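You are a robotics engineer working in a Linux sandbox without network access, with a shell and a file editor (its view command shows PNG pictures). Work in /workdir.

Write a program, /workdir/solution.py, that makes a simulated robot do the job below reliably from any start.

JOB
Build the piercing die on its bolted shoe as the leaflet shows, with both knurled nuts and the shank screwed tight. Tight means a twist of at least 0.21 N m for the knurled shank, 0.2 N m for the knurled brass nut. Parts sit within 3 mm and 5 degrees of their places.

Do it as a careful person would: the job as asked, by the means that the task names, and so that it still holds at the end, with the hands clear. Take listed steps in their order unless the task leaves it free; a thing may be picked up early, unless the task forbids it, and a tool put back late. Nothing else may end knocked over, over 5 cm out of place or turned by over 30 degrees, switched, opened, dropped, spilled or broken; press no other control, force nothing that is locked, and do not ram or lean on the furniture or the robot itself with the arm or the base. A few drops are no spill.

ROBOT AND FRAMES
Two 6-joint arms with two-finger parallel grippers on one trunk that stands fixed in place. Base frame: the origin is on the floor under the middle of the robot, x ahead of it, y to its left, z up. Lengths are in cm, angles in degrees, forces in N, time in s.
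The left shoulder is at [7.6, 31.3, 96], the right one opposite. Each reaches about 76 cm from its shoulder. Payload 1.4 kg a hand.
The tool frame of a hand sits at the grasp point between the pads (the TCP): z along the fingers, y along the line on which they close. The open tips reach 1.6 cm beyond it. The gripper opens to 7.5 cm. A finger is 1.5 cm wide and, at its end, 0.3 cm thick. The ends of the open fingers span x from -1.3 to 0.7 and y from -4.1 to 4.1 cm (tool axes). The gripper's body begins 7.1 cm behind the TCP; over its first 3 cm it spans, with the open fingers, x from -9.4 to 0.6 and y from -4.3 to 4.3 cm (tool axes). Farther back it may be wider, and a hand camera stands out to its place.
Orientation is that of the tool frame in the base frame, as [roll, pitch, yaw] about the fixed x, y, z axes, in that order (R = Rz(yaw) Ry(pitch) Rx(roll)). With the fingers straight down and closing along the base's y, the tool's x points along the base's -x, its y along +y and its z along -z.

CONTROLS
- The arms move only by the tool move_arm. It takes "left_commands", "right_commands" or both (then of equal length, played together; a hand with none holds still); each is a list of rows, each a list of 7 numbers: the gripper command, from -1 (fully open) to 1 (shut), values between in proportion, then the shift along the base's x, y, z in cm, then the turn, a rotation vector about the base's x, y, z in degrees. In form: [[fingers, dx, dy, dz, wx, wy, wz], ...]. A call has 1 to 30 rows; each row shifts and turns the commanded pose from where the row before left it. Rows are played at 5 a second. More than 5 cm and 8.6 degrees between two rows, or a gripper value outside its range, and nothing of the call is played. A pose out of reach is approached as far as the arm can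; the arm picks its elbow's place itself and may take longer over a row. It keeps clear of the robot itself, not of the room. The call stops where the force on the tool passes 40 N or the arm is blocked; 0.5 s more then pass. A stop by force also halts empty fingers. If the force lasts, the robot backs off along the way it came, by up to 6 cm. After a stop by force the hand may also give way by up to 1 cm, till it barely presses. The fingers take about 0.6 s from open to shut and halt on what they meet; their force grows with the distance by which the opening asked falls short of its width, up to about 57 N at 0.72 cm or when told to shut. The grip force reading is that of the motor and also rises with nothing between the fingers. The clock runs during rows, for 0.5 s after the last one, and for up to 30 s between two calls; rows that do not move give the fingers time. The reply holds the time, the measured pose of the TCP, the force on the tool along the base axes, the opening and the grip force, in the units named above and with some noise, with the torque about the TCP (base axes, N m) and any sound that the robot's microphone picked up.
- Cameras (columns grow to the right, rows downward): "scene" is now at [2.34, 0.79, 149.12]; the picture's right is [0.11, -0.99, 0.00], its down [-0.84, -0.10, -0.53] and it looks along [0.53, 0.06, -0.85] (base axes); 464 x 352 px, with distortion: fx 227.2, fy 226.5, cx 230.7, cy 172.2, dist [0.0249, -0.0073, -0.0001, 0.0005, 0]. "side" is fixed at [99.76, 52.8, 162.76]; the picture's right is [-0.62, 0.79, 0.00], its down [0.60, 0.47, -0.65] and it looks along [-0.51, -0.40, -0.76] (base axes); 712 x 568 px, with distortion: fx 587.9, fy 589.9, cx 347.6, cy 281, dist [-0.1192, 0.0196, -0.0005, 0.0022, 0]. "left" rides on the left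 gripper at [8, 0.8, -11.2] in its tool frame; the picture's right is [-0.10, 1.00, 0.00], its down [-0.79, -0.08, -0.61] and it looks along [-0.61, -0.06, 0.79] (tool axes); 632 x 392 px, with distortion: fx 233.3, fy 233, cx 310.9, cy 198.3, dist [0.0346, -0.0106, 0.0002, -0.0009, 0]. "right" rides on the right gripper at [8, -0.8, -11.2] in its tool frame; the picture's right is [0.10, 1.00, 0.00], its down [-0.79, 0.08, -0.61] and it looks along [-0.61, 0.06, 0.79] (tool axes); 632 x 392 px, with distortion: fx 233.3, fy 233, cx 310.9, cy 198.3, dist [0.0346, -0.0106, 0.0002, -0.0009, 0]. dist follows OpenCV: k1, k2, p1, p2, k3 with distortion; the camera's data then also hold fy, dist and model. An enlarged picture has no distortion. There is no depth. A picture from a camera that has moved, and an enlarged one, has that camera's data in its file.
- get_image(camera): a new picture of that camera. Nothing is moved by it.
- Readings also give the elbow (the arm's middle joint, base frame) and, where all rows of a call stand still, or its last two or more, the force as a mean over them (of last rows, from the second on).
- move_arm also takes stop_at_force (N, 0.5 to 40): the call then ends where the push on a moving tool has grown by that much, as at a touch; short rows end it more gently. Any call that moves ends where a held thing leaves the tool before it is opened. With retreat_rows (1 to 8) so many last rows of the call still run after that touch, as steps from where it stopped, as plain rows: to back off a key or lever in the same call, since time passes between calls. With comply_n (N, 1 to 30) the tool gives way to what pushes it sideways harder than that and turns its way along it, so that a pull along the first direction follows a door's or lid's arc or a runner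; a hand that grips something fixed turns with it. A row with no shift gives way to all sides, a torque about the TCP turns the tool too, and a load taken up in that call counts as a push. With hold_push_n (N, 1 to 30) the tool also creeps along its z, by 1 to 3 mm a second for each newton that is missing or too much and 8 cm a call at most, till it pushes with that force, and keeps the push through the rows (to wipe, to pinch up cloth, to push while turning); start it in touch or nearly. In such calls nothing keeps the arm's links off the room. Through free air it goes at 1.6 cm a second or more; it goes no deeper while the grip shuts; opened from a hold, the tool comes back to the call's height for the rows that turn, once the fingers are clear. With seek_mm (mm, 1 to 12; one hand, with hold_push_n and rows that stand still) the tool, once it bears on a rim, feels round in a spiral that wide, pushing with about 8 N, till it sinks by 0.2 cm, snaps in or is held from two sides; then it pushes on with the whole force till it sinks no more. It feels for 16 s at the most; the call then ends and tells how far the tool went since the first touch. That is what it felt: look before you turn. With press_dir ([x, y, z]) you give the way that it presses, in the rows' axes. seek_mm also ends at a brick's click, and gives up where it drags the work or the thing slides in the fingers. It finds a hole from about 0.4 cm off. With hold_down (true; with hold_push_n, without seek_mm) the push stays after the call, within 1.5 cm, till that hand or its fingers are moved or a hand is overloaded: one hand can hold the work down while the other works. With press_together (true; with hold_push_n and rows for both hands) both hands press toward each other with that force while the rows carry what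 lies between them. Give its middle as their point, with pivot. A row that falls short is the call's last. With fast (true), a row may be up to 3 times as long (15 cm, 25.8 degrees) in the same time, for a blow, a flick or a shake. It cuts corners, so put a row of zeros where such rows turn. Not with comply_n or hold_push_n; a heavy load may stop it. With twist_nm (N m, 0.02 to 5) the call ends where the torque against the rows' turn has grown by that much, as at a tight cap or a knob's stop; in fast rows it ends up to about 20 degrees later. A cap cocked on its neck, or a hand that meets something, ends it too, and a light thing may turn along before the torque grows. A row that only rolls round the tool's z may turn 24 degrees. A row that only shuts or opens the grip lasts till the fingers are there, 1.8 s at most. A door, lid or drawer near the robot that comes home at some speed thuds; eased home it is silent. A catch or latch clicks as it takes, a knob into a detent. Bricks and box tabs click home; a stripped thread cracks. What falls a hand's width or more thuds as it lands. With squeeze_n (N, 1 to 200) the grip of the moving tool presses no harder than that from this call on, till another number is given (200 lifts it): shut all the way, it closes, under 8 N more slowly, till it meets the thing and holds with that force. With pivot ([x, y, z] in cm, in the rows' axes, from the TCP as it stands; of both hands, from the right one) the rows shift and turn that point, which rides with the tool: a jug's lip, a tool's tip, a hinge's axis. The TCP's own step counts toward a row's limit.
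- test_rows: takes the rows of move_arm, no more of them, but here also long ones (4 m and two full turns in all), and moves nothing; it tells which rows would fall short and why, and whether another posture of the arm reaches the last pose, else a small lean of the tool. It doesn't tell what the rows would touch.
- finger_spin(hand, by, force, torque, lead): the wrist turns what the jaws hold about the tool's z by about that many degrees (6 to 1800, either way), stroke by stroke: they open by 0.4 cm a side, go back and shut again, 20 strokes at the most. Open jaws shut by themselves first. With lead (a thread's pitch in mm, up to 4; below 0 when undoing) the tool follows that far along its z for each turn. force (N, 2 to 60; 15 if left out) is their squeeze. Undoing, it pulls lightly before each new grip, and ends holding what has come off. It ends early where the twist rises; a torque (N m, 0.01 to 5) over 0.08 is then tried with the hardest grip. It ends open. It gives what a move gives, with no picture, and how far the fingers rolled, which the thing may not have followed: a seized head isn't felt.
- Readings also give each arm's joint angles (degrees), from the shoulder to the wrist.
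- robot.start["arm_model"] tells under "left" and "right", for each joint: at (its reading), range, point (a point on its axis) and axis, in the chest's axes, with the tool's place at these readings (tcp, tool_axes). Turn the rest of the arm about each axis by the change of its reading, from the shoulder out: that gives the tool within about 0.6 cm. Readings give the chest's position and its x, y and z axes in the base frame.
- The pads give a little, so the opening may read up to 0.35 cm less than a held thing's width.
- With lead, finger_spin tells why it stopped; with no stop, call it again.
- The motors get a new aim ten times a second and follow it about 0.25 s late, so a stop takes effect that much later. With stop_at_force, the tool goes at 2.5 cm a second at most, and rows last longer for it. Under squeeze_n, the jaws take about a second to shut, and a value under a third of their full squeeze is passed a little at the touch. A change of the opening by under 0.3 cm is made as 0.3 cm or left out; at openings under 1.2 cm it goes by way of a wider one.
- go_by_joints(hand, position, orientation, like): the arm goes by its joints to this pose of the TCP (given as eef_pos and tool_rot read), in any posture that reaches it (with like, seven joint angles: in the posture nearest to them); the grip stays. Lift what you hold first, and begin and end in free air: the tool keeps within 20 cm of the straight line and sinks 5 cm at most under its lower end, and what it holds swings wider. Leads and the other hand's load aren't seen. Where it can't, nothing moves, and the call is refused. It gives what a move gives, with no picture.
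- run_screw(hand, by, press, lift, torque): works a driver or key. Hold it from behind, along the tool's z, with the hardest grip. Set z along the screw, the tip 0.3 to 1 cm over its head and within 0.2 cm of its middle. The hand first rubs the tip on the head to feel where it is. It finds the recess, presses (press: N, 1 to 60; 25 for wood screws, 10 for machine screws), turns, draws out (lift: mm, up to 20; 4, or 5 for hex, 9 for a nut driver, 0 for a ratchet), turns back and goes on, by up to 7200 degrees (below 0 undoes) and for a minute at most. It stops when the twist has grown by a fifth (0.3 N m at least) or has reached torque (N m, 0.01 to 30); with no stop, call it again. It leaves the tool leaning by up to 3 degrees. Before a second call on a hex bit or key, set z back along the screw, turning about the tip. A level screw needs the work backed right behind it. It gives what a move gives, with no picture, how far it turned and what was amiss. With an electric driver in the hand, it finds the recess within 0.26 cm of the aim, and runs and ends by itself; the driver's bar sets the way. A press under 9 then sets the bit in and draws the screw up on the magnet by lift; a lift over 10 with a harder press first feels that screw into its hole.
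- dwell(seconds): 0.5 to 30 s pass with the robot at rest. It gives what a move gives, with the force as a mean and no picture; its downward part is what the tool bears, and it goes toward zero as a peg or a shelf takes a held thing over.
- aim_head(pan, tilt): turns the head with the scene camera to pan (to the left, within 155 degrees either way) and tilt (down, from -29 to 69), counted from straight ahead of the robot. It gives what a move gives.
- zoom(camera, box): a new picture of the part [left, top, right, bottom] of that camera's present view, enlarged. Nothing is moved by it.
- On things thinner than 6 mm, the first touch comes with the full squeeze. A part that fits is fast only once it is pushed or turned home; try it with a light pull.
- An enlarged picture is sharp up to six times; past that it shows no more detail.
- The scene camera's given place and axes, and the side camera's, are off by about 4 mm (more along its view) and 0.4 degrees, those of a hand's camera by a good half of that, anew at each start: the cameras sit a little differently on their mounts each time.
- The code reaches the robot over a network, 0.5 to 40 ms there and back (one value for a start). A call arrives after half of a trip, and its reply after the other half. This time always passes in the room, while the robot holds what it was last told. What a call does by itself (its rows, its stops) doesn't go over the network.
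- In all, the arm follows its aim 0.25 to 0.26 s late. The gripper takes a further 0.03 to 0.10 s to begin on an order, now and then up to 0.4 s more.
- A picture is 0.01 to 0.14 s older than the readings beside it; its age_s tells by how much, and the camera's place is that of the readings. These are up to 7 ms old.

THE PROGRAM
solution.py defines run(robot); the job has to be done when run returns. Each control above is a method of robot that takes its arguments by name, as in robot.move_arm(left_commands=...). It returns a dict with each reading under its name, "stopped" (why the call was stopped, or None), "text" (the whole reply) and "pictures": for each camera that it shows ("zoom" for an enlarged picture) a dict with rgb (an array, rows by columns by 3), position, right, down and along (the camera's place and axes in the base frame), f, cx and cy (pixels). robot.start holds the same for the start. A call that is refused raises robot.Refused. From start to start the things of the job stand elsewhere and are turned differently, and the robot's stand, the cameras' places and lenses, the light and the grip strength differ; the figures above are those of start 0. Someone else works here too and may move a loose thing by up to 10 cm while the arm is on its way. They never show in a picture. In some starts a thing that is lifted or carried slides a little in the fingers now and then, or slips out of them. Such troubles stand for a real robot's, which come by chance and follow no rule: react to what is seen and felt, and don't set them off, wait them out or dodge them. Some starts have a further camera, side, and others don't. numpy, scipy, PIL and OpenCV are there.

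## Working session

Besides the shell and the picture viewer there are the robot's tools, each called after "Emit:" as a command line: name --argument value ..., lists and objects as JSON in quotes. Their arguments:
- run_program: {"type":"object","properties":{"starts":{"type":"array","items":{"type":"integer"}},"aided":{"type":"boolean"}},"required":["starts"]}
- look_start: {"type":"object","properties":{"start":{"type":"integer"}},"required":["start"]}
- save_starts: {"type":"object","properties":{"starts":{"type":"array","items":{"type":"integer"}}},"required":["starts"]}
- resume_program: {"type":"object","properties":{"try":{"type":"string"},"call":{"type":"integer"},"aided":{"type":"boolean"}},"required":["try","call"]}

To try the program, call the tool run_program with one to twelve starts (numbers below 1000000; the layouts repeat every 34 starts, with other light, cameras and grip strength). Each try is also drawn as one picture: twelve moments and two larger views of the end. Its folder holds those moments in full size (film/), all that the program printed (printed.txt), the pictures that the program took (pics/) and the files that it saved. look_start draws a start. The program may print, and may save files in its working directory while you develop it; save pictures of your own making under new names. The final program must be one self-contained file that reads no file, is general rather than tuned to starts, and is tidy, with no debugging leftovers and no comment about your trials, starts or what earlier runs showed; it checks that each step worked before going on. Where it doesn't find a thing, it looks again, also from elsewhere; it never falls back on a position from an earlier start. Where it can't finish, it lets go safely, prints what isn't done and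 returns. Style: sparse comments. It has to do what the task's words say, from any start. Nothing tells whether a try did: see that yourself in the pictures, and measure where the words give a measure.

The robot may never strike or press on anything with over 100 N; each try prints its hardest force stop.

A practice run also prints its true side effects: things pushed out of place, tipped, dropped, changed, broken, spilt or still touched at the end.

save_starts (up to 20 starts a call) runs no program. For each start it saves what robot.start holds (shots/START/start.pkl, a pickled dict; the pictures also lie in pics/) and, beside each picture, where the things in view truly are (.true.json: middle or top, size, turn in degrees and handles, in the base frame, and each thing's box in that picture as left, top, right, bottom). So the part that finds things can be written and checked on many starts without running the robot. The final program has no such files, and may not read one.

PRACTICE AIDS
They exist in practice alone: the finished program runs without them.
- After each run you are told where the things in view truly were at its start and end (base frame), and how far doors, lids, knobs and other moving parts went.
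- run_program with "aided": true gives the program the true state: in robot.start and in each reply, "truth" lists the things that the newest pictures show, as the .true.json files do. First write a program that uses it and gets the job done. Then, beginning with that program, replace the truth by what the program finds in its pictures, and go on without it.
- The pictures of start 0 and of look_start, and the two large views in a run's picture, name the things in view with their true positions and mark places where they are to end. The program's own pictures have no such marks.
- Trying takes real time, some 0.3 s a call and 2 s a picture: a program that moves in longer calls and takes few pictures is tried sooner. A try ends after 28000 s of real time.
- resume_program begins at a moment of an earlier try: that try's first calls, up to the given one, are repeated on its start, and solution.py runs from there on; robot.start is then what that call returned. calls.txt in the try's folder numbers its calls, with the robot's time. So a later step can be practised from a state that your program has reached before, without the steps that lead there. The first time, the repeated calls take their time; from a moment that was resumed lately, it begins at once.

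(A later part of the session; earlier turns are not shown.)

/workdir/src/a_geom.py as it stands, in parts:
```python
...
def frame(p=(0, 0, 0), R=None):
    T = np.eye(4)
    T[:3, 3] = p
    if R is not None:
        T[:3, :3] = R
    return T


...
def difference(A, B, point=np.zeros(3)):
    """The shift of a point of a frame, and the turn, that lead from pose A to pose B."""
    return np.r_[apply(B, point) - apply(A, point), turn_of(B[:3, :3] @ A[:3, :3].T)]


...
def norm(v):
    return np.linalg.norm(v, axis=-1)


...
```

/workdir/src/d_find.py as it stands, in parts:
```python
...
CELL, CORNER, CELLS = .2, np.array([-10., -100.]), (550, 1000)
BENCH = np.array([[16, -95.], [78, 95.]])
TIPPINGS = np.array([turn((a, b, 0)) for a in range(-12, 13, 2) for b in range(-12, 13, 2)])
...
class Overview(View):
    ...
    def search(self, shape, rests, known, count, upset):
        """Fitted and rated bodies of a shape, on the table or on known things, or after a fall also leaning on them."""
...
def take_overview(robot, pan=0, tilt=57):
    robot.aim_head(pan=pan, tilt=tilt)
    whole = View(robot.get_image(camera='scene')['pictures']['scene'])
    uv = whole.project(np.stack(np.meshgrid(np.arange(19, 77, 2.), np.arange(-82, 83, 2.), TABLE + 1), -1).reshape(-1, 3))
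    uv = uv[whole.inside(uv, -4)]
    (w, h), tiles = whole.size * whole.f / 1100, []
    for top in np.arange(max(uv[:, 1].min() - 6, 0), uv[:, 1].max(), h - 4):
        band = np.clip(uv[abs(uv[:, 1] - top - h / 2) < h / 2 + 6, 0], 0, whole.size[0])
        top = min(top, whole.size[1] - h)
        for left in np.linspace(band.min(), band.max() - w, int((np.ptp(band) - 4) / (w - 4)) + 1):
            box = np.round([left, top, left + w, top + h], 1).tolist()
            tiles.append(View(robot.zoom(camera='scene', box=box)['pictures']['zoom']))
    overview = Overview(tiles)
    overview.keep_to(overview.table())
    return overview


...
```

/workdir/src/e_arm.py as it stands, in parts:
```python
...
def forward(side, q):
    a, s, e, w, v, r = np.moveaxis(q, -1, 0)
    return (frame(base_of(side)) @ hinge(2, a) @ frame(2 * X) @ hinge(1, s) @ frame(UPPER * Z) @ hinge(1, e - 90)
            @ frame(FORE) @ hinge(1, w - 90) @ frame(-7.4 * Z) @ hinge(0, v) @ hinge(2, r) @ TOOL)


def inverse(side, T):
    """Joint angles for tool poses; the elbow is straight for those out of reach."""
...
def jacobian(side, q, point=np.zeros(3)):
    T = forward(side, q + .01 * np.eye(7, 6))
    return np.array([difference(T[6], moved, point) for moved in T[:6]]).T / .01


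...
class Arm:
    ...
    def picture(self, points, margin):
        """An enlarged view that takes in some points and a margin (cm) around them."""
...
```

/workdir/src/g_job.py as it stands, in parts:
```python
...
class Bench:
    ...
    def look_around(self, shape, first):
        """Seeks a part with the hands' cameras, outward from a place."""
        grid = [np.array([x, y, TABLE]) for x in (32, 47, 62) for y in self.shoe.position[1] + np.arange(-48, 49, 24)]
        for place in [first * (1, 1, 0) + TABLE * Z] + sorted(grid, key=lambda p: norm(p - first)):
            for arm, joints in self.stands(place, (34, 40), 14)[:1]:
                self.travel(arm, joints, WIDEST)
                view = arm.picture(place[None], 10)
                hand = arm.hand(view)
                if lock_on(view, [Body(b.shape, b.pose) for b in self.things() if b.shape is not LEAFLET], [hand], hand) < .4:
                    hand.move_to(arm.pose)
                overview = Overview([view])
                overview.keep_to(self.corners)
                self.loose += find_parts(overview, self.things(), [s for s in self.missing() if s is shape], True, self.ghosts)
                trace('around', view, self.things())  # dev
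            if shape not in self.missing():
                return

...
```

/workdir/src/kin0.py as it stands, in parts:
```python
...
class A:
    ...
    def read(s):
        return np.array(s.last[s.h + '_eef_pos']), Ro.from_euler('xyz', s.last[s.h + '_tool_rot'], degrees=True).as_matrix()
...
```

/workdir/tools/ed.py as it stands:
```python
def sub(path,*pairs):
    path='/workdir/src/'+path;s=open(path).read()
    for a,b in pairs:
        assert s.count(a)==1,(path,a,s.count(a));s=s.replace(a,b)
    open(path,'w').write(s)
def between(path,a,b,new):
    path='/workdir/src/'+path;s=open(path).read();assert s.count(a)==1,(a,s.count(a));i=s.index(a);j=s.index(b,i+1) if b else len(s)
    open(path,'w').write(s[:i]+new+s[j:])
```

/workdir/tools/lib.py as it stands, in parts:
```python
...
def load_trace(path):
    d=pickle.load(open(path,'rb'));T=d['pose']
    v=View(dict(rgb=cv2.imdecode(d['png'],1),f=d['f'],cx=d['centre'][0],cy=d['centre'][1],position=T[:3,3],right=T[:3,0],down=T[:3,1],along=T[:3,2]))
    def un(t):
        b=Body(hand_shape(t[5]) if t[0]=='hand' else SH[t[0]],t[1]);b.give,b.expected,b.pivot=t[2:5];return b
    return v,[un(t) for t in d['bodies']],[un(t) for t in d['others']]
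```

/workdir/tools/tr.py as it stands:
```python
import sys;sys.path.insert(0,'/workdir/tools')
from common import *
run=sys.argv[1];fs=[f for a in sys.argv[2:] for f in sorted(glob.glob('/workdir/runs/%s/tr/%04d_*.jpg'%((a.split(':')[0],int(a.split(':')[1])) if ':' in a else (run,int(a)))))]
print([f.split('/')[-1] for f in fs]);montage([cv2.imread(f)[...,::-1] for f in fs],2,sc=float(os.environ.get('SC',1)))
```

View /workdir/pics/m.png

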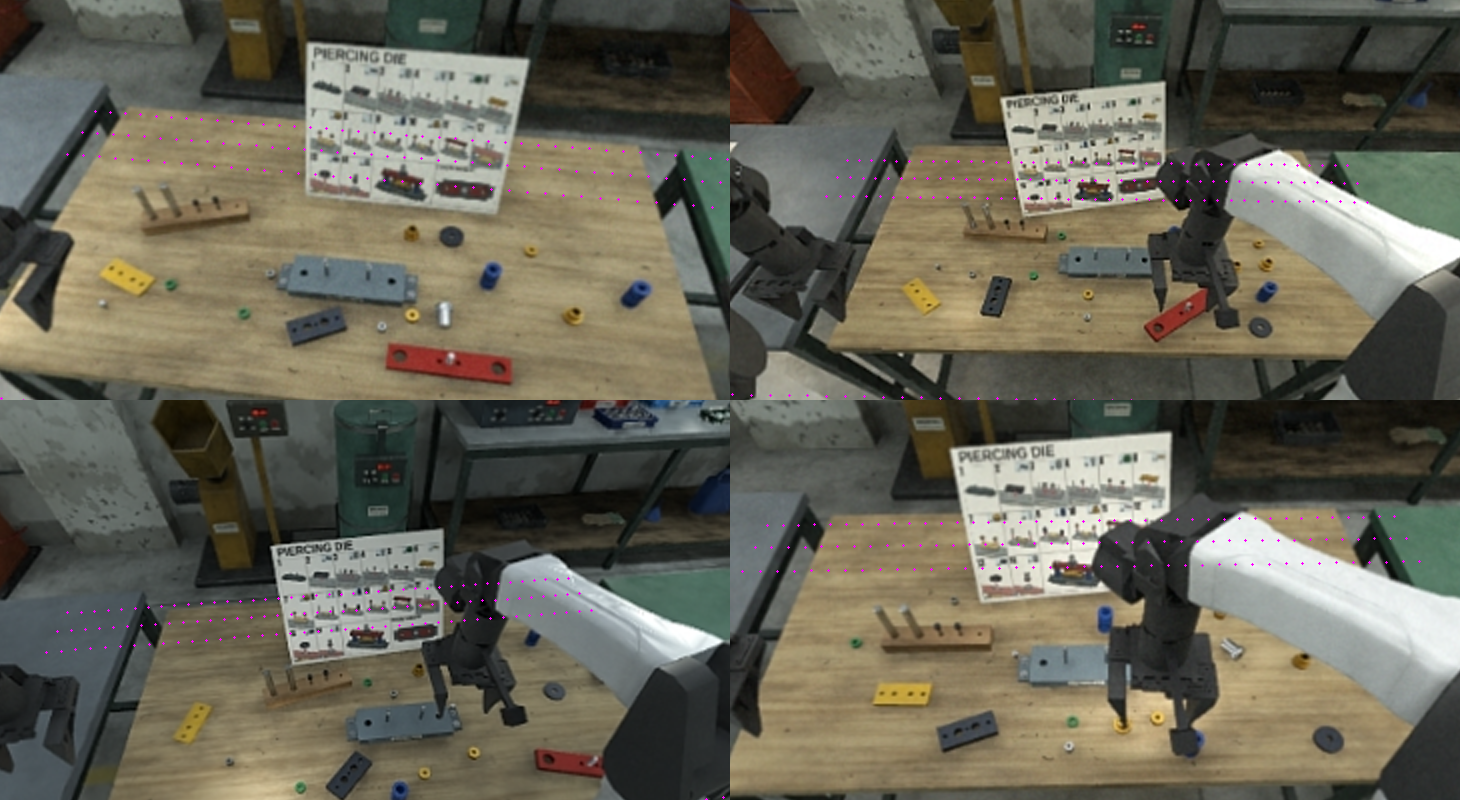

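```bash
cd /workdir && cat > /tmp/e2.py <<'EOF'
exec(open('/workdir/tools/ed.py').read())
sub('d_find.py',
 ("BENCH = np.array([[16, -95.], [78, 95.]])", "BENCH = np.array([[16, -95.], [86, 95.]])"),
 ("np.arange(19, 77, 2.)", "np.arange(19, 85, 2.)"),
)
sub('g_job.py',
 ("view = arm.picture(place[None], 10)", "view = arm.picture(place + np.outer([0, shape.high[2]], Z), 10)"),
)
EOF
python3 /tmp/e2.py
f(){ grep -v "^ *[0-9]* *[0-9]* *move" runs/022_start$1/log.txt | grep -B$3 -A$4 "$2" | cut -c1-175; echo; }
f 104 "again: out of reach" 8 8; f 104 "pillar is out of reach" 7 12; f 108 "not where it was" 12 8 | head -24; f 118 "not recognised" 26 8 | grep -v "poor lock"
```

```text
358 363 DROP spacer 0 [62.13 39.33 76.6 ] bottom 2.6
Trying again: the spacer slipped out of the fingers
361 367 TROUBLE 
381 372 survey for ['spacer']
381 372   found spacer 1.02 [61.69 39.17 74.  ] [0. 0. 1.]
381 372 SPACER 4 left cost 3.0 tilt -15 elbow 45/73 [61.69 39.17 74.  ] [0. 0. 1.] final
383 380   look spacer 0.07 body [-1.83  0.58  0.    0.   -0.   -0.  ] hand [ 0.77 -0.23 -0.14 -0.1  -0.28  0.02]
384 380   look spacer 0.65 body [ 0.77  0.26  0.    0.01 -0.01  0.  ] hand [-2.45 -0.82 -2.82 -0.4   0.86 -0.  ]
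Trying again: out of reach
384 380 TROUBLE 
404 386 survey for []
404 386 SPACER 4 left cost 4.6 tilt -20 elbow 41/90 [61.69 39.17 74.  ] [-0. -0.  1.] final
406 393   look spacer 0.56 body [ 1.38  0.65  0.    0.02 -0.    0.  ] hand [-0.56 -0.23 -0.35 -0.19  0.24 -0.  ]
407 393   look spacer 0.85 body [ 0.39  0.14  0.    0.01 -0.01  0.  ] hand [-1.24 -0.44 -1.43 -0.36  0.61 -0.01]
Trying again: out of reach
407 393 TROUBLE 
427 399 survey for []
427 399 SPACER 4 left cost 5.3 tilt 20 elbow 48/72 [61.69 39.17 74.01] [-0. -0.  1.] final
429 406   look spacer 0.87 body [-0.2   0.   -0.    0.01  0.03 -0.  ] hand [ 0.08 -0.01  0.36 -0.05 -0.17  0.  ]
431 407   look spacer 0.86 body [ 0.01  0.01  0.01  0.02  0.01 -0.  ] hand [-0.14 -0.06 -0.09 -0.1  -0.04  0.  ]
433 408   look spacer 0.85 body [-0.01  0.01  0.    0.03 -0.   -0.  ] hand [ 0.04 -0.03 -0.04 -0.08 -0.    0.  ]
434 410   before grip [-0.14 -0.03 -0.02  0.04 -0.16 -0.04]
435 411   gripped 2.05 50.9 [-0.16 -0.03  0.01  0.03 -0.08 -0.03]

695 713   look pillar 0.46 body [ 0.1  -0.01  0.    0.    0.02 -1.9 ] hand [-0.37  0.06 -0.25 -0.    0.09  0.1 ]
695 713   look pillar 0.81 body [-0.05  0.26  0.    0.   -0.01  2.89] hand [ 0.2  -1.1  -0.34 -0.55  0.   -0.39]
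695 713   look pillar 0.47 body [ 0.08 -0.04  0.    0.    0.    5.66] hand [-0.3   0.18 -0.14  0.07  0.14 -0.1 ]
695 713   look pillar 0.15 body [ 0.09 -0.19 -0.   -0.    0.   -3.85] hand [-0.34  0.78  0.05  0.35  0.12  0.32]
695 713   look pillar 0.18 body [-0.01  0.09  0.    1.15  0.33  0.  ] hand [ 0.04 -0.39 -0.12 -0.27 -0.05 -0.06]
695 713   look pillar 0.57 body [-0.68  0.34 -0.15 -0.1  -2.56 -2.74] hand [ 0.1  -0.06  0.04 -0.02 -0.03 -0.02]
697 716   look pillar 0.86 body [ 0.15 -0.55  0.    0.   -0.   -5.23] hand [-0.    0.08 -0.02  0.03  0.01  0.05]
Trying again: the pillar is out of reach
697 716 TROUBLE 
717 723 survey for ['pillar']
717 723   found pillar 0.59 [31.06 23.12 74.8 ] [0.26 0.97 0.  ]
717 723 PILLAR 8.5 left cost 6.3 tilt 53 elbow 108/128 [31.06 23.12 74.8 ] [0.26 0.97 0.  ] final
719 730   look pillar 0.59 body [-0.15 -0.01 -0.   -0.01  0.   -1.24] hand [ 0.06  0.    0.04  0.04 -0.02  0.01]
720 730   look pillar 0.59 body [-0.05 -0.   -0.   -0.    0.   -1.07] hand [ 0.16  0.01  0.01  0.1  -0.04  0.04]
720 730   look pillar 0.60 body [-0.02 -0.01 -0.   -0.    0.    1.35] hand [ 0.08  0.04  0.    0.03 -0.01 -0.03]
720 730   look pillar 0.60 body [ 0.01  0.   -0.   -0.    0.   -3.04] hand [-0.04 -0.01  0.01  0.02 -0.    0.07]
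720 730   look pillar 0.59 body [-0.08  0.01  0.   -0.01  0.    5.73] hand [ 0.25 -0.02 -0.01  0.03 -0.04 -0.11]
720 730   look pillar 0.53 body [-0.06  0.02 -0.   -0.    0.   -4.27] hand [ 0.19 -0.07  0.03 -0.   -0.02  0.14]
720 730   look pillar 0.36 body [ 0.   -0.01  0.   -0.33 -1.98  0.  ] hand [-0.    0.05 -0.01  0.04  0.21 -0.  ]
720 730   look pillar 0.41 body [-0.04  0.02  0.    0.   -0.   -2.14] hand [ 0.14 -0.05 -0.01 -0.01 -0.02  0.08]

515 555 checkpoint {'move_arm': (244, 1457), 'zoom': (245, 261), 'aim_head': (9, 22), 'get_image': (9, 10), 'dwell': (8, 19)} cpu 59
515 555 NUT 4 right cost 1.3 tilt 15 elbow 59/67 [53.05 -7.9  74.  ] [-0. -0.  1.] final
517 560   look nut 0.84 body [-0.2  -0.1  -0.   -0.01 -0.01  0.  ] hand [0.06 0.04 0.06 0.06 0.02 0.  ]
519 561   look nut 0.00 body [0. 0. 0. 0. 0. 0.] hand [0. 0. 0. 0. 0. 0.]
520 561   look nut 0.00 body [0. 0. 0. 0. 0. 0.] hand [0. 0. 0. 0. 0. 0.]
520 561   look nut 0.00 body [0. 0. 0. 0. 0. 0.] hand [0. 0. 0. 0. 0. 0.]
520 561   look nut 0.05 body [-0.03 -0.   -0.    0.   -0.    0.04] hand [ 0.06  0.01  0.02 -0.   -0.01  0.  ]
520 561   look nut 0.00 body [0. 0. 0. 0. 0. 0.] hand [0. 0. 0. 0. 0. 0.]
520 561   look nut 0.00 body [0. 0. 0. 0. 0. 0.] hand [0. 0. 0. 0. 0. 0.]
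520 561   look nut 0.00 body [0. 0. 0. 0. 0. 0.] hand [0. 0. 0. 0. 0. 0.]
520 561   look nut 0.00 body [0. 0. 0. 0. 0. 0.] hand [0. 0. 0. 0. 0. 0.]
520 561   look nut 0.00 body [0. 0. 0. 0. 0. 0.] hand [0. 0. 0. 0. 0. 0.]
Trying again: the nut is not where it was
520 561 TROUBLE 
540 569 survey for ['nut']
540 569   found nut 0.65 [53.05 -7.9  74.  ] [-0. -0.  1.]
540 569 NUT 4 right cost 1.3 tilt 15 elbow 58/67 [53.05 -7.9  74.  ] [-0. -0.  1.] final
542 578   look nut 0.82 body [-0.12 -0.11 -0.   -0.01 -0.02  0.  ] hand [0.05 0.05 0.06 0.08 0.12 0.  ]
544 579   look nut 0.00 body [ 0.  0.  0.  0. -0.  0.] hand [-0.02 -0.01 -0.   -0.    0.   -0.  ]
545 579   look nut 0.00 body [-0.  0. -0.  0.  0.  0.] hand [ 0.02 -0.06  0.01 -0.   -0.   -0.  ]
545 579   look nut 0.00 body [0. 0. 0. 0. 0. 0.] hand [0. 0. 0. 0. 0. 0.]
545 579   look nut 0.00 body [0. 0. 0. 0. 0. 0.] hand [0. 0. 0. 0. 0. 0.]
545 579   look nut 0.09 body [ 0.02  0.    0.   -0.    0.    0.07] hand [-0.05 -0.01 -0.01  0.01  0.   -0.01]
545 579   look nut 0.00 body [0. 0. 0. 0. 0. 0.] hand [0. 0. 0. 0. 0. 0.]
69 75 survey for ['pillar']
69 75   found pillar 0.66 [50.56 26.11 74.6 ] [0.01 0.01 1.  ]
69 75 PILLAR -8.5 left cost 3.4 tilt 30 elbow 83/56 [50.33 31.19 74.6 ] [0.01 0.02 1.  ] final
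71 83   look pillar 0.76 body [-0.41  0.13 -0.    0.55 -0.65 -0.  ] hand [ 0.23 -0.07  0.24 -0.1   0.02 -0.03]
73 84   look pillar 0.78 body [-0.    0.01  0.    0.36  0.05  0.  ] hand [ 0.07 -0.07 -0.05 -0.07 -0.01 -0.01]
75 87   before grip [ 0.01 -0.09 -0.01 -0.3  -0.35  0.11]
76 88   gripped 1.51 57.8 [-0.04 -0.09 -0.06 -0.28 -0.19  0.11]
80 96   seat look 1.05 0.82 held [ 0.11 -0.11  0.04  0.42  0.62  0.  ] hand [ 0.99 -1.72  3.26 -3.31 -3.24  0.15]
Trying again: the assembly was not recognised
83 99 TROUBLE 
88 113   set down [-0.08 -0.1   0.35 -0.28  0.15 -0.03]
109 119 survey for []
109 119 PILLAR -8.5 left cost 5.1 tilt 35 elbow 107/63 [41.66 46.81 74.  ] [-0.  0.  1.] final
111 125   look pillar 0.92 body [-0.54  0.11  0.   -0.32 -0.21 -0.  ] hand [ 0.35 -0.04 -0.02  0.02 -0.09 -0.05]
113 126   look pillar 0.93 body [-0.01  0.01  0.01  0.32  0.07  0.  ] hand [ 0.1  -0.17 -0.06 -0.09 -0.   -0.02]
114 128   before grip [-0.07  0.    0.09  0.07 -0.05  0.  ]
115 129   gripped 1.49 58.0 [-0.15  0.01 -0.04  0.2  -0.14  0.16]
```

```bash
cd /workdir && ls runs/022_start118/tr | grep "^008[0-3]"; SC=1 python3 tools/tr.py 022_start104 383 384 406 022_start108:517 022_start108:519 022_start118:80; grep -v "^ *[0-9]* *[0-9]* *move" runs/022_start118/log.txt | grep "^8[0-3] " | cut -c1-150 | head -8
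```

```text
0080_poor.jpg
0080_poor.pkl
0080_seat.jpg
0080_seat.pkl
0080_seat_.jpg
0080_seat_.pkl
0083_poor.jpg
0083_poor.pkl
['0383_look.jpg', '0384_look.jpg', '0406_look.jpg', '0517_look.jpg', '0519_look.jpg', '0080_poor.jpg', '0080_seat.jpg', '0080_seat_.jpg']
80 96   poor lock 0.07 [-0.62 -0.58  0.03 -0.3   0.18 -0.02]
80 96   poor lock 0.06 [-1.01 -0.8  -0.34 -0.48  0.84  0.09]
80 96   seat look 1.05 0.82 held [ 0.11 -0.11  0.04  0.42  0.62  0.  ] hand [ 0.99 -1.72  3.26 -3.31 -3.24  0.15]
83 99   poor lock 0.01 [ 0.14  0.02  0.06  0.04 -0.09 -0.01]
83 99   poor lock 0.05 [-1.07  0.67 -0.64  0.35  0.96 -0.35]
83 99   poor lock 0.31 [-2.04  2.26 -2.13  1.41  2.16 -0.77]
83 99   poor lock 0.19 [-1.3   1.99 -3.2  -1.07  1.73  1.08]
83 99   poor lock 0.31 [-2.04  2.26 -2.13  1.37  2.16 -0.78]
```

View /workdir/pics/m.png

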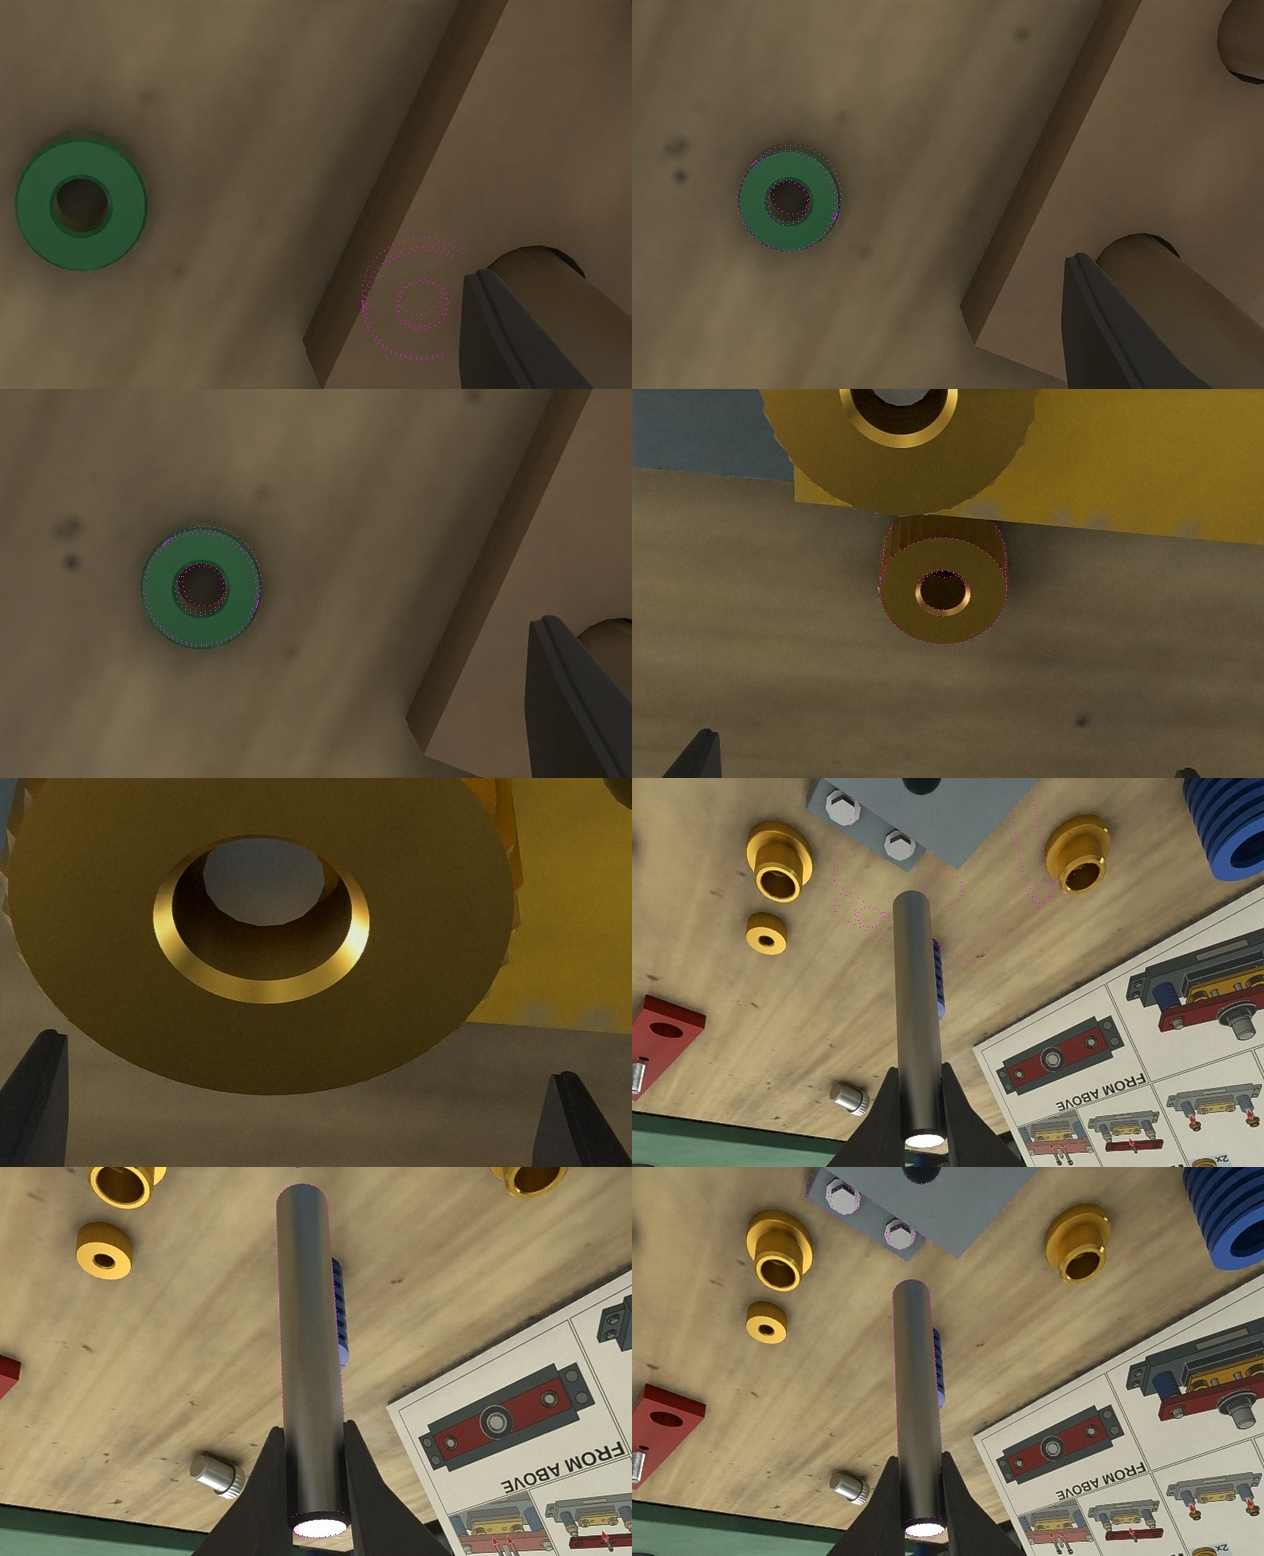

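```bash
cd /workdir && cat > /tmp/q3.py <<'EOF'
exec(open('/workdir/tools/lib.py').read())
np.set_printoptions(precision=2,suppress=True,linewidth=200)
def moves(run):
    f=open('/workdir/runs/%s/moves.pkl'%run,'rb');out=[]
    while True:
        try: out.append(pickle.load(f))
        except EOFError: return out
for run,t0,t1,side in (('022_start104',372,394,'left'),('022_start118',87,102,'left')):
    print(run)
    for name,kw,r in moves(run):
        if t0<=r['t']<=t1 and name=='move_arm':
            k=[k for k in kw if 'commands' in k][0]
            print('%.1f'%r['t'],k[:4],len(kw[k]),np.sum(kw[k],0)[1:],'|',np.array(r[side+'_eef_pos']),np.array(r[side+'_joint angles']),r['stopped'],r[side+'_ft_force'],[l for l in r['text'].split('\n') if not l.startswith(('left_', 'right_', 'chest', 'head', 't:'))])
EOF
python3 /tmp/q3.py | cut -c1-420; grep "^38[1-4] \|^40[4-7] " runs/022_start104/log.txt | grep move | cut -c1-230;  grep "^7[6-9] \|^8[0-3] " runs/022_start118/log.txt | grep move | cut -c1-230
```

```text
022_start104
379.6 left 19 [ 51.6  -13.25 -12.1  -17.84  -7.91  35.55] | [62.52 39.81 89.46] [-18.4  69.4   0.   21.   77.5  74.7 100.8] None [-10.6, -3.0, -1.7] ["left joints allow a turn about the tool's z of: [0.0, -10.0]"]
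384.9 left 21 [-51.59  13.14  11.83  19.48  10.   -32.79] | [  9.08  52.38 100.16] [-82.2  -0.1   0.   99.8  80.6  89.9   0. ] None [1.2, 4.8, 2.6] ["left joints allow a turn about the tool's z of: [120.0, -120.0]"]
392.7 left 19 [ 53.12 -12.47 -10.73 -22.62 -14.07  33.17] | [61.9  39.87 89.57] [-20.1  67.8   0.   25.6  76.   69.3  99.1] None [-11.9, -3.7, -1.7] ["left joints allow a turn about the tool's z of: [0.0, -10.0]"]
022_start118
87.0 left 5 [-0.47  0.2  -4.27 -0.99  2.39  1.43] | [50.05 30.31 84.77] [  5.   36.4   0.   87.1  50.5 118.8  88.8] None [0.7, -0.6, 2.0] ["left joints allow a turn about the tool's z of: [210.0, -20.0]"]
88.2 left 2 [ 0.25 -0.23  0.91  0.09 -1.16 -0.48] | [50.02 30.16 84.78] [  5.2  36.3   0.   87.2  50.5 118.8  88.8] None [-0.9, -0.3, 0.1] ["left joints allow a turn about the tool's z of: [210.0, -20.0]"]
89.5 left 4 [ 0.43 -0.06  4.78  0.34 -2.18 -0.14] | [50.16 30.06 88.13] [  5.4  34.1   0.   82.8  56.6 118.9  88.8] None [-1.0, 1.3, -5.1] ["left joints allow a turn about the tool's z of: [210.0, -20.0]"]
96.2 left 30 [  -6.98  -45.91    1.79   -3.55  -12.37 -133.17] | [ 43.06 -14.89  88.81] [49.9 53.8  0.  50.8 41.7 88.4  1.1] None [12.4, -13.9, 1.2] ["left joints allow a turn about the tool's z of: [120.0, -120.0]"]
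98.7 left 5 [ 0.39  2.27 -4.15  2.33  1.74  1.17] | [ 43.55 -14.13  87.87] [48.8 51.   0.  58.7 34.9 87.3  0.8] None [5.7, -7.4, 3.4] ["left joints allow a turn about the tool's z of: [120.0, -120.0]"]
382 380       move [-1  1 -1  1 -1  1] lag [ 0.08 -1.27  2.08  4.17 -0.5  -0.03] bias [-0.01  0.07 -0.11 -0.23  0.2  -0.02] play [0.12 1.   0.43 0.41 0.28 0.35] e 20 shift [-0.09  0.05  0.08  0.1  -0.03 -0.34] 
405 393       move [-1  1 -1 -1 -1  1] lag [-0.13 -0.99  0.4   0.57 -0.02  0.39] bias [ 0.13  0.15 -0.05  0.01  0.02 -0.24] play [0.12 0.99 0.43 0.41 0.28 0.36] e 25 shift [-0.08  0.06  0.11  0.12  0.01 -0.25] 
77 90       move [ 0 -1 -1  1  0  0] lag [ 0.4  -0.19  0.4  -0.01 -0.12 -0.06] bias [ 0.17  0.    0.26  0.05 -0.04 -0.03] play [0.24 0.96 0.41 0.41 0.47 0.34] e 83 shift [ 0.05  0.03 -0.01 -0.04  0.1   0.1 ] [-1  0  0  0  0  0]
78 96       move [-1 -1  1 -1 -1 -1] lag [ 0.32 -0.1  -0.81  0.23  0.32 -0.05] bias [-0.22  0.16  0.28  0.05 -0.29  0.03] play [0.24 0.97 0.41 0.41 0.46 0.34] e 51 shift [ 0.04  0.05 -0.02 -0.03  0.03  0.1 ] 
81 99       move [ 1 -1  1 -1 -1 -1] lag [ 0.07  2.01  1.    0.9   0.96 -0.3 ] bias [-0.25 -0.13  0.13 -0.08 -0.51  0.11] play [0.24 0.96 0.41 0.41 0.46 0.34] e 59 shift [ 0.04  0.06 -0.    0.01 -0.02  0.08] 
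```

```bash
cd /workdir && cat > /tmp/q4.py <<'EOF'
exec(open('/tmp/q3.py').read().split("for run,t0")[0])
for run,files,t,side in (('022_start104',['0383_look','0384_look'],379.6,1),('022_start104',['0406_look','0407_look'],392.7,1),('022_start118',['0080_poor','0080_seat_'],96.2,1),('022_start118',['0083_poor'],98.7,1)):
    r=min((m[2] for m in moves(run)),key=lambda r:abs(r['t']-t))
    T=frame(r['left_eef_pos'],Rotation.from_euler('xyz',r['left_tool_rot'],degrees=True).as_matrix())
    q=inverse(1,T);print(run,t,'q',q,'fk err',difference(T,forward(1,q)),'read',r['left_joint angles'])
    for f in files:
        v,bs,os_=load_trace('/workdir/runs/%s/tr/%s.pkl'%(run,f))
        h=[o for o in os_ if o.name=='hand'][0]
        print('  ',f,'expected-read',difference(T,h.expected),'fitted-read',difference(T,h.pose),[ (b.name,b.position) for b in bs][:1])
EOF
python3 /tmp/q4.py; grep -n "" runs/022_start118/calls.txt | sed -n '76,84p' | cut -c1-300
```

```text
022_start104 379.6 q [ 18.42  69.68  20.48  77.82 -15.29 100.8 ] fk err [-0.  0.  0. -0.  0.  0.] read [-18.4, 69.4, 0.0, 21.0, 77.5, 74.7, 100.8]
   0383_look expected-read [ 1.14  0.14 -0.63 -0.32  3.03  1.23] fitted-read [ 1.91 -0.09 -0.77 -0.43  2.76  1.25] [('spacer', array([59.87, 39.75, 74.  ]))]
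   0384_look expected-read [ 1.14  0.14 -0.63 -0.32  3.03  1.23] fitted-read [-1.31 -0.67 -3.45 -0.71  3.9   1.22] [('spacer', array([62.46, 39.44, 74.  ]))]
022_start104 392.7 q [ 20.11  67.88  25.49  76.05 -20.75  99.14] fk err [ 0.  0. -0. -0.  0. -0.] read [-20.1, 67.8, 0.0, 25.6, 76.0, 69.3, 99.1]
   0406_look expected-read [ 0.84  0.08 -0.94 -0.31  3.38  1.3 ] fitted-read [ 0.28 -0.15 -1.29 -0.49  3.63  1.29] [('spacer', array([63.07, 39.82, 74.01]))]
   0407_look expected-read [ 0.84  0.08 -0.94 -0.31  3.38  1.3 ] fitted-read [-0.4  -0.36 -2.36 -0.66  3.99  1.28] [('spacer', array([62.08, 39.31, 74.01]))]
022_start118 96.2 q [-49.9   53.8   50.78  41.68  -1.68   1.08] fk err [ 0. -0.  0. -0. -0.  0.] read [49.9, 53.8, 0.0, 50.8, 41.7, 88.4, 1.1]
   0080_poor expected-read [ 1.17  1.55 -1.43  4.74  1.76  1.5 ] fitted-read [ 0.54  0.98 -1.4   4.45  1.94  1.47] [('shoe', array([45.21, -5.21, 74.  ]))]
   0080_seat_ expected-read [ 1.17  1.55 -1.43  4.74  1.76  1.5 ] fitted-read [ 2.16 -0.16  1.83  1.38 -1.43  1.74] [('pillar', array([ 46.03, -15.98,  80.89]))]
022_start118 98.7 q [-48.76  50.99  58.77  34.8   -2.74   0.78] fk err [ 0. -0.  0. -0. -0. -0.] read [48.8, 51.0, 0.0, 58.7, 34.9, 87.3, 0.8]
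   0083_poor expected-read [ 1.91 -0.32  1.83  1.34 -1.4   1.42] fitted-read [ 2.05 -0.3   1.89  1.38 -1.49  1.41] [('shoe', array([45.21, -5.21, 74.  ]))]
76:76 88.2 s move_arm
77:77 89.5 s move_arm
78:78 96.2 s move_arm
79:79 96.2 s zoom
80:80 96.2 s zoom
81:81 98.7 s move_arm
82:82 98.8 s zoom
83:83 98.8 s zoom
84:84 109.6 s move_arm
```

```bash
cd /workdir && cat > /tmp/q5.py <<'EOF'
exec(open('/tmp/q3.py').read().split("for run,t0")[0])
import re
def torques(r,side):
    n='left' if side==1 else 'right'
    T=frame(r[n+'_eef_pos'],Rotation.from_euler('xyz',r[n+'_tool_rot'],degrees=True).as_matrix());q=inverse(side,T)
    J=jacobian(side,q);Jv=np.degrees(J[:3])/100;Jw=J[3:]
    return q,Jv.T@np.array(r[n+'_ft_force'])+Jw.T@np.array(r[n+'_moment'])
for run,t0,t1 in (('022_start104',379,408),('022_start118',83,99)):
    last=0
    for name,kw,r in moves(run):
        if t0<=r['t']<=t1 and 'left_commands' in kw:
            q,tau=torques(r,1);print(run,'%.1f'%r['t'],'dt %.2f rows %d'%(r['t']-last,len(kw['left_commands'])),q,tau)
            if r['t'] in (379.6,96.2) or abs(r['t']-379.6)<.06 or abs(r['t']-96.2)<.06: print(np.array(kw['left_commands'])[-10:,1:])
        last=r['t']
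# all big hand offsets in the logs
for log in sorted(glob.glob('/workdir/runs/0[12]*_start*/log.txt')):
    if int(log.split('/')[-2][:3])<17: continue
    prev=None
    for l in open(log):
        if ' move ' in l: prev=l
        m=re.search(r'^(\d+) (\d+) +(look|seat look|check|assembly look).* hand \[(.*?)\]',l)
        if m and prev and int(m[2])>45:
            o=np.array(m[4].split(),float)
            if norm(o[:3])>1.5: print(log.split('/')[-2],l[:34],o,'|',re.search(r'move (\[.*?\] lag \[.*?\])',prev)[1],re.search(r' e (\d+)',prev)[0]);prev=None
EOF
python3 /tmp/q5.py | cut -c1-220
```

```text
022_start104 379.6 dt 7.10 rows 19 [ 18.42  69.68  20.48  77.82 -15.29 100.8 ] [-0.75  0.81  1.4   1.64  0.05 -0.79]
[[ 3.5  -1.05 -0.8  -1.2  -0.55  2.12]
 [ 3.41 -1.41 -0.89 -1.33 -0.43  2.1 ]
 [ 3.28 -1.76 -0.98 -1.44 -0.29  2.07]
 [ 3.11 -2.1  -1.06 -1.55 -0.14  2.04]
 [ 2.89 -2.42 -1.14 -1.64  0.02  2.01]
 [ 2.64 -2.72 -1.21 -1.71  0.2   1.98]
 [ 2.35 -2.99 -1.28 -1.77  0.38  1.95]
 [ 1.45 -2.24 -0.93 -1.26  0.38  1.34]
 [ 0.68 -1.15 -0.47 -0.63  0.19  0.67]
 [ 0.26 -0.51 -0.21 -0.28  0.14  0.28]]
022_start104 384.9 dt 5.30 rows 21 [82.23 -0.1  99.84 80.56 -0.1  -0.03] [-0.05 -0.38 -1.68 -1.11 -0.16  0.09]
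022_start104 392.7 dt 6.80 rows 19 [ 20.11  67.88  25.49  76.05 -20.75  99.14] [-0.97  1.62  2.44  2.58  0.1  -0.67]
022_start104 397.7 dt 5.00 rows 20 [ 81.98  -0.68 100.21  80.07   0.2    0.42] [-0.02 -0.4  -2.1  -1.39 -0.09  0.04]
022_start104 405.8 dt 7.10 rows 22 [ 10.33  64.58  37.96  56.99  -8.26 -22.52] [ 0.06 -2.16 -4.51 -4.69  0.07 -0.32]
022_start104 407.1 dt 1.30 rows 3 [ 10.22  64.38  45.64  49.23  -8.39 -22.28] [ 0.28 -0.72 -1.42 -1.32  0.14 -0.16]
022_start118 83.4 dt 8.10 rows 19 [-4.51 35.96 78.4  60.64 27.97 88.37] [ 0.41 -0.01  1.18  1.23  0.13 -0.26]
022_start118 84.5 dt 1.10 rows 1 [-5.3  35.27 84.27 55.3  28.91 88.73] [ 0.19 -0.17 -1.27 -1.04  0.06  0.1 ]
022_start118 85.5 dt 1.00 rows 1 [-5.23 34.1  84.29 55.02 29.08 88.13] [-0.31 -0.04 -1.06 -0.94 -0.15  0.2 ]
022_start118 87.0 dt 1.50 rows 5 [-4.99 36.35 87.16 50.4  28.74 88.81] [-0.33 -0.91 -0.75 -0.21  0.03 -0.02]
022_start118 88.2 dt 1.20 rows 2 [-5.22 36.35 87.15 50.49 28.84 88.78] [-0.09 -0.01  0.19  0.14 -0.07  0.03]
022_start118 89.5 dt 1.30 rows 4 [-5.38 34.19 82.79 56.69 28.95 88.84] [ 0.55  2.18  1.67  0.35 -0.1  -0.06]
022_start118 96.2 dt 6.70 rows 30 [-49.9   53.8   50.78  41.68  -1.68   1.08] [ 0.48 -1.84 -4.49 -4.12  0.18  0.04]
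[[-0.98 -2.23  0.12 -0.02 -1.79 -6.8 ]
 [-1.08 -2.21  0.14 -0.07 -1.97 -6.77]
 [-1.19 -2.18  0.16 -0.15 -2.14 -6.73]
 [-0.89 -1.51  0.12 -0.16 -1.6  -4.69]
 [-0.47 -0.75  0.06 -0.1  -0.83 -2.34]
 [-0.2  -0.32  0.03 -0.05 -0.36 -1.  ]
 [ 0.05 -0.06  0.03 -0.56 -0.47 -0.  ]
 [ 0.27 -0.33 -3.13  0.75  0.63 -0.  ]
 [-0.03  0.03 -3.26  0.76  0.64 -0.  ]
 [-0.13  0.16 -1.65  0.38  0.32 -0.  ]]
022_start118 98.7 dt 2.50 rows 5 [-48.76  50.99  58.77  34.8   -2.74   0.78] [-0.21 -2.49 -3.34 -2.24 -0.07  0.09]
017_start16 338 508   seat look 0.97 0.99 0.80 [ 0.52 -0.6   1.42 -1.04 -0.9   0.36] | [-1 -1  1 -1 -1 -1] lag [-0.4  -0.72  1.86 -0.18  0.12  0.  ]  e 53
020_start48 153 181   look spacer 0.20 body [  [-2.26  1.69 -2.12  0.1   0.11 -0.  ] | [ 1  1  1 -1  1  1] lag [ 0.19 -0.01 -0.01  0.11  0.04  0.3 ]  e 95
021_start69 141 148   look pillar 0.09 body [- [ 2.52 -1.85  0.68 -0.42 -0.26  0.02] | [ 1  1  1 -1  1  1] lag [ 0.45 -0.17  0.41 -0.15 -0.56 -0.34]  e 75
021_start69 144 154   look pillar 0.52 body [  [-1.04 -1.26  1.31 -0.05  0.09 -0.26] | [-1 -1  1 -1 -1 -1] lag [-0.01  0.08 -0.   -0.11 -0.27 -0.02]  e 119
021_start69 147 156   look pillar 0.44 body [- [ 0.   -0.58  1.86 -0.05 -0.01 -0.37] | [ 1  1  1 -1  1  1] lag [ 0.06  0.18 -0.42  0.06  0.21 -0.05]  e 125
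021_start69 257 237   look pillar 0.47 body [  [-1.69 -1.47 -0.28 -0.16  0.34 -0.11] | [-1  1 -1 -1  1 -1] lag [-0.04  0.25 -0.27  0.33  0.6   0.45]  e 40
021_start69 260 240   look pillar 0.65 body [  [-0.89  1.41  1.79  0.05  0.   -0.03] | [ 1 -1  1 -1  1 -1] lag [ 0.08 -0.38  0.2  -0.39 -0.29 -0.4 ]  e 58
021_start69 263 241   look pillar 0.49 body [- [ 0.48 -1.6  -0.33 -0.1  -0.01  0.01] | [ 1  1 -1  1 -1 -1] lag [ 0.04  0.9  -0.9   0.24  0.17  0.34]  e 48
021_start69 266 243   look pillar 0.84 body [  [-0.91  1.32 -2.61  0.07 -0.05  0.01] | [-1 -1  1 -1  1  1] lag [-0.02 -0.67  0.23  0.22 -0.51 -0.09]  e 59
021_start69 298 264   look pillar 0.47 body [- [ 0.36 -1.56 -0.34 -0.09 -0.07 -0.13] | [ 1  1 -1  1  1 -1] lag [ 0.16  0.55 -1.03  0.35  0.09  0.3 ]  e 51
021_start69 301 267   look pillar 0.47 body [  [-0.12  1.37  1.04  0.06 -0.12  0.1 ] | [-1 -1  1 -1 -1  1] lag [-0.06 -1.02  0.83 -0.47 -0.2  -0.09]  e 59
021_start69 333 289   look pillar 0.52 body [- [ 0.93 -1.73 -0.58 -0.09 -0.12 -0.09] | [ 1  1 -1  1  1 -1] lag [ 0.39  0.61 -1.38  0.71 -0.22  0.39]  e 50
021_start69 336 292   look pillar 0.82 body [  [-0.61  1.63 -1.07  0.07 -0.54  0.2 ] | [-1 -1  1 -1 -1  1] lag [-0.32 -0.56  0.3  -0.32 -0.14 -0.26]  e 60
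021_start69 339 293   look pillar 0.54 body [- [ 0.62 -1.48 -0.14 -0.1  -0.12 -0.16] | [ 1  1 -1  1 -1 -1] lag [ 0.24  0.57  0.26 -0.12 -0.17 -0.04]  e 50
021_start69 368 314   look pillar 0.46 body [- [ 0.58 -1.45 -0.27 -0.12 -0.09 -0.12] | [-1  1 -1 -1  1 -1] lag [-0.06 -0.78  0.38  0.38  0.04 -0.01]  e 47
021_start69 371 316   look pillar 0.55 body [  [-0.45  1.5   1.18  0.06  0.03  0.06] | [-1 -1  1 -1  1  1] lag [-0.04 -0.49  0.29 -0.66  0.09  0.01]  e 58
021_start69 374 319   look pillar 0.52 body [- [ 0.58 -1.52 -0.67 -0.1  -0.07 -0.04] | [ 1  1 -1  1  0 -1] lag [ 0.12  0.83 -0.92  0.61 -0.06  0.22]  e 49
021_start69 377 321   look pillar 0.54 body [  [-0.56  1.6   1.17  0.07  0.03  0.08] | [-1 -1  1 -1  0  1] lag [-0.31 -0.49  0.66 -0.89  0.08 -0.21]  e 58
021_start69 410 343   look pillar 0.48 body [- [ 0.69 -1.56 -0.57 -0.08 -0.05 -0.11] | [ 1  1 -1  1  1 -1] lag [ 0.12 -0.2   0.08 -0.3  -0.07 -0.05]  e 49
021_start69 413 346   look pillar 0.47 body [  [-0.66  1.38  1.52  0.06 -0.29  0.12] | [-1 -1  1 -1 -1  1] lag [-0.19 -0.46  0.21 -0.23  0.02 -0.04]  e 59
021_start69 416 348   look pillar 0.53 body [- [ 0.65 -1.41 -0.81 -0.09 -0.02 -0.13] | [ 1  1 -1  1 -1 -1] lag [ 0.28  0.58 -0.33  0.07 -0.11  0.26]  e 51
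022_start104 159 169   look button 0.49 body [  [-0.97  1.5   0.86  0.14  0.25 -0.  ] | [ 1  1  1 -1  1 -1] lag [-0.25 -0.14  0.28 -0.04  0.2  -0.16]  e 94
022_start104 384 380   look spacer 0.65 body [  [-2.45 -0.82 -2.82 -0.4   0.86 -0.  ] | [-1  1 -1  1 -1  1] lag [ 0.08 -1.27  2.08  4.17 -0.5  -0.03]  e 20
022_start104 407 393   look spacer 0.85 body [  [-1.24 -0.44 -1.43 -0.36  0.61 -0.01] | [-1  1 -1 -1 -1  1] lag [-0.13 -0.99  0.4   0.57 -0.02  0.39]  e 25
022_start108 599 621   look nut 0.25 body [ 0.2 [-0.74  1.39  0.14  0.22  0.03  0.  ] | [ 1  1 -1 -1  1  1] lag [ 0.08 -0.72  0.88 -0.45 -0.47 -0.11]  e 42
022_start118 80 96   seat look 1.05 0.82 held [ [ 0.99 -1.72  3.26 -3.31 -3.24  0.15] | [-1 -1  1 -1 -1 -1] lag [ 0.32 -0.1  -0.81  0.23  0.32 -0.05]  e 51
```

```bash
cd /workdir && cat > /tmp/q6.py <<'EOF'
import glob,re,numpy as np
np.set_printoptions(precision=2,suppress=True,linewidth=200)
for log in sorted(glob.glob('/workdir/runs/0[12]*_start*/log.txt')):
    if int(log.split('/')[-2][:3])<17 or 'start69' in log or 'start75' in log: continue
    prev=None
    for l in open(log):
        if ' move ' in l: prev=l
        m=re.search(r'^(\d+) (\d+) +look (\w+) ([\d.]+) body \[(.*?)\] hand \[(.*?)\]',l)
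        if m and prev:
            e=int(re.search(r' e (\d+)',prev)[1])
            if e<31:
                o=np.array(m[6].split(),float)[:3]-np.array(m[5].split(),float)[:3]
                print(log.split('/')[-2],m[1],m[3],m[4],'e',e,o,re.search(r'move (\[.*?\] lag \[.*?\])',prev)[1])
            prev=None
EOF
python3 /tmp/q6.py; sed -n '381,386p;404,409p' runs/022_start104/calls.txt
```

```text
017_start17 69 button 0.80 e 24 [-0.04 -0.02  0.  ] [ 1  1 -1  1  1  1] lag [-0.01 -0.4   1.34 -0.83  0.46 -0.13]
018_start11 392 pillar 0.92 e 29 [-0.49 -0.53 -0.12] [ 1  1 -1  1 -1 -1] lag [-0.05 -2.98  5.73 -3.43  0.28  0.44]
019_start19 87 button 0.86 e 28 [-0.51  0.01 -0.23] [-1  1 -1 -1  1  1] lag [ 0.1   1.19 -3.01  2.22 -0.31 -0.17]
020_start42 118 pin 0.75 e 27 [-0.73 -0.56 -0.04] [ 1  1 -1  1  1 -1] lag [-0.13 -0.31 -1.12  0.22  0.38  0.18]
020_start42 120 pin 0.74 e 28 [-0.05  0.11  0.06] [ 1  1 -1 -1  1 -1] lag [ 0.04 -0.41  1.33 -0.02 -0.1  -0.22]
021_start73 212 spring 0.94 e 28 [-0.03 -0.04 -0.27] [-1  1 -1 -1  1  1] lag [ 0.01 -1.72  1.18 -0.81  0.13 -0.24]
021_start73 584 punch 0.69 e 27 [-0.26 -0.14  0.39] [-1  1 -1 -1 -1  1] lag [-0.2  -1.87 -0.19  0.18  0.03 -0.18]
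021_start80 106 button 0.83 e 18 [-0.49  0.12  0.  ] [-1  1 -1 -1  1  1] lag [-0.32 -2.39  4.25 -1.41 -0.11  0.41]
022_start104 346 spacer 0.84 e 23 [-0.61 -0.23 -0.05] [ 1  1  1 -1  1  1] lag [-0.01 -3.27  4.01 -1.15 -0.05  0.26]
022_start104 383 spacer 0.07 e 20 [ 2.6  -0.81 -0.14] [-1  1 -1  1 -1  1] lag [ 0.08 -1.27  2.08  4.17 -0.5  -0.03]
022_start104 406 spacer 0.56 e 25 [-1.94 -0.88 -0.35] [-1  1 -1 -1 -1  1] lag [-0.13 -0.99  0.4   0.57 -0.02  0.39]
381 373.0 s zoom
382 379.6 s move_arm
383 379.7 s zoom
384 379.9 s zoom
385 384.9 s move_arm
386 385.9 s aim_head
404 386.4 s zoom
405 392.7 s move_arm
406 392.7 s zoom
407 392.9 s zoom
408 397.7 s move_arm
409 398.7 s aim_head
```

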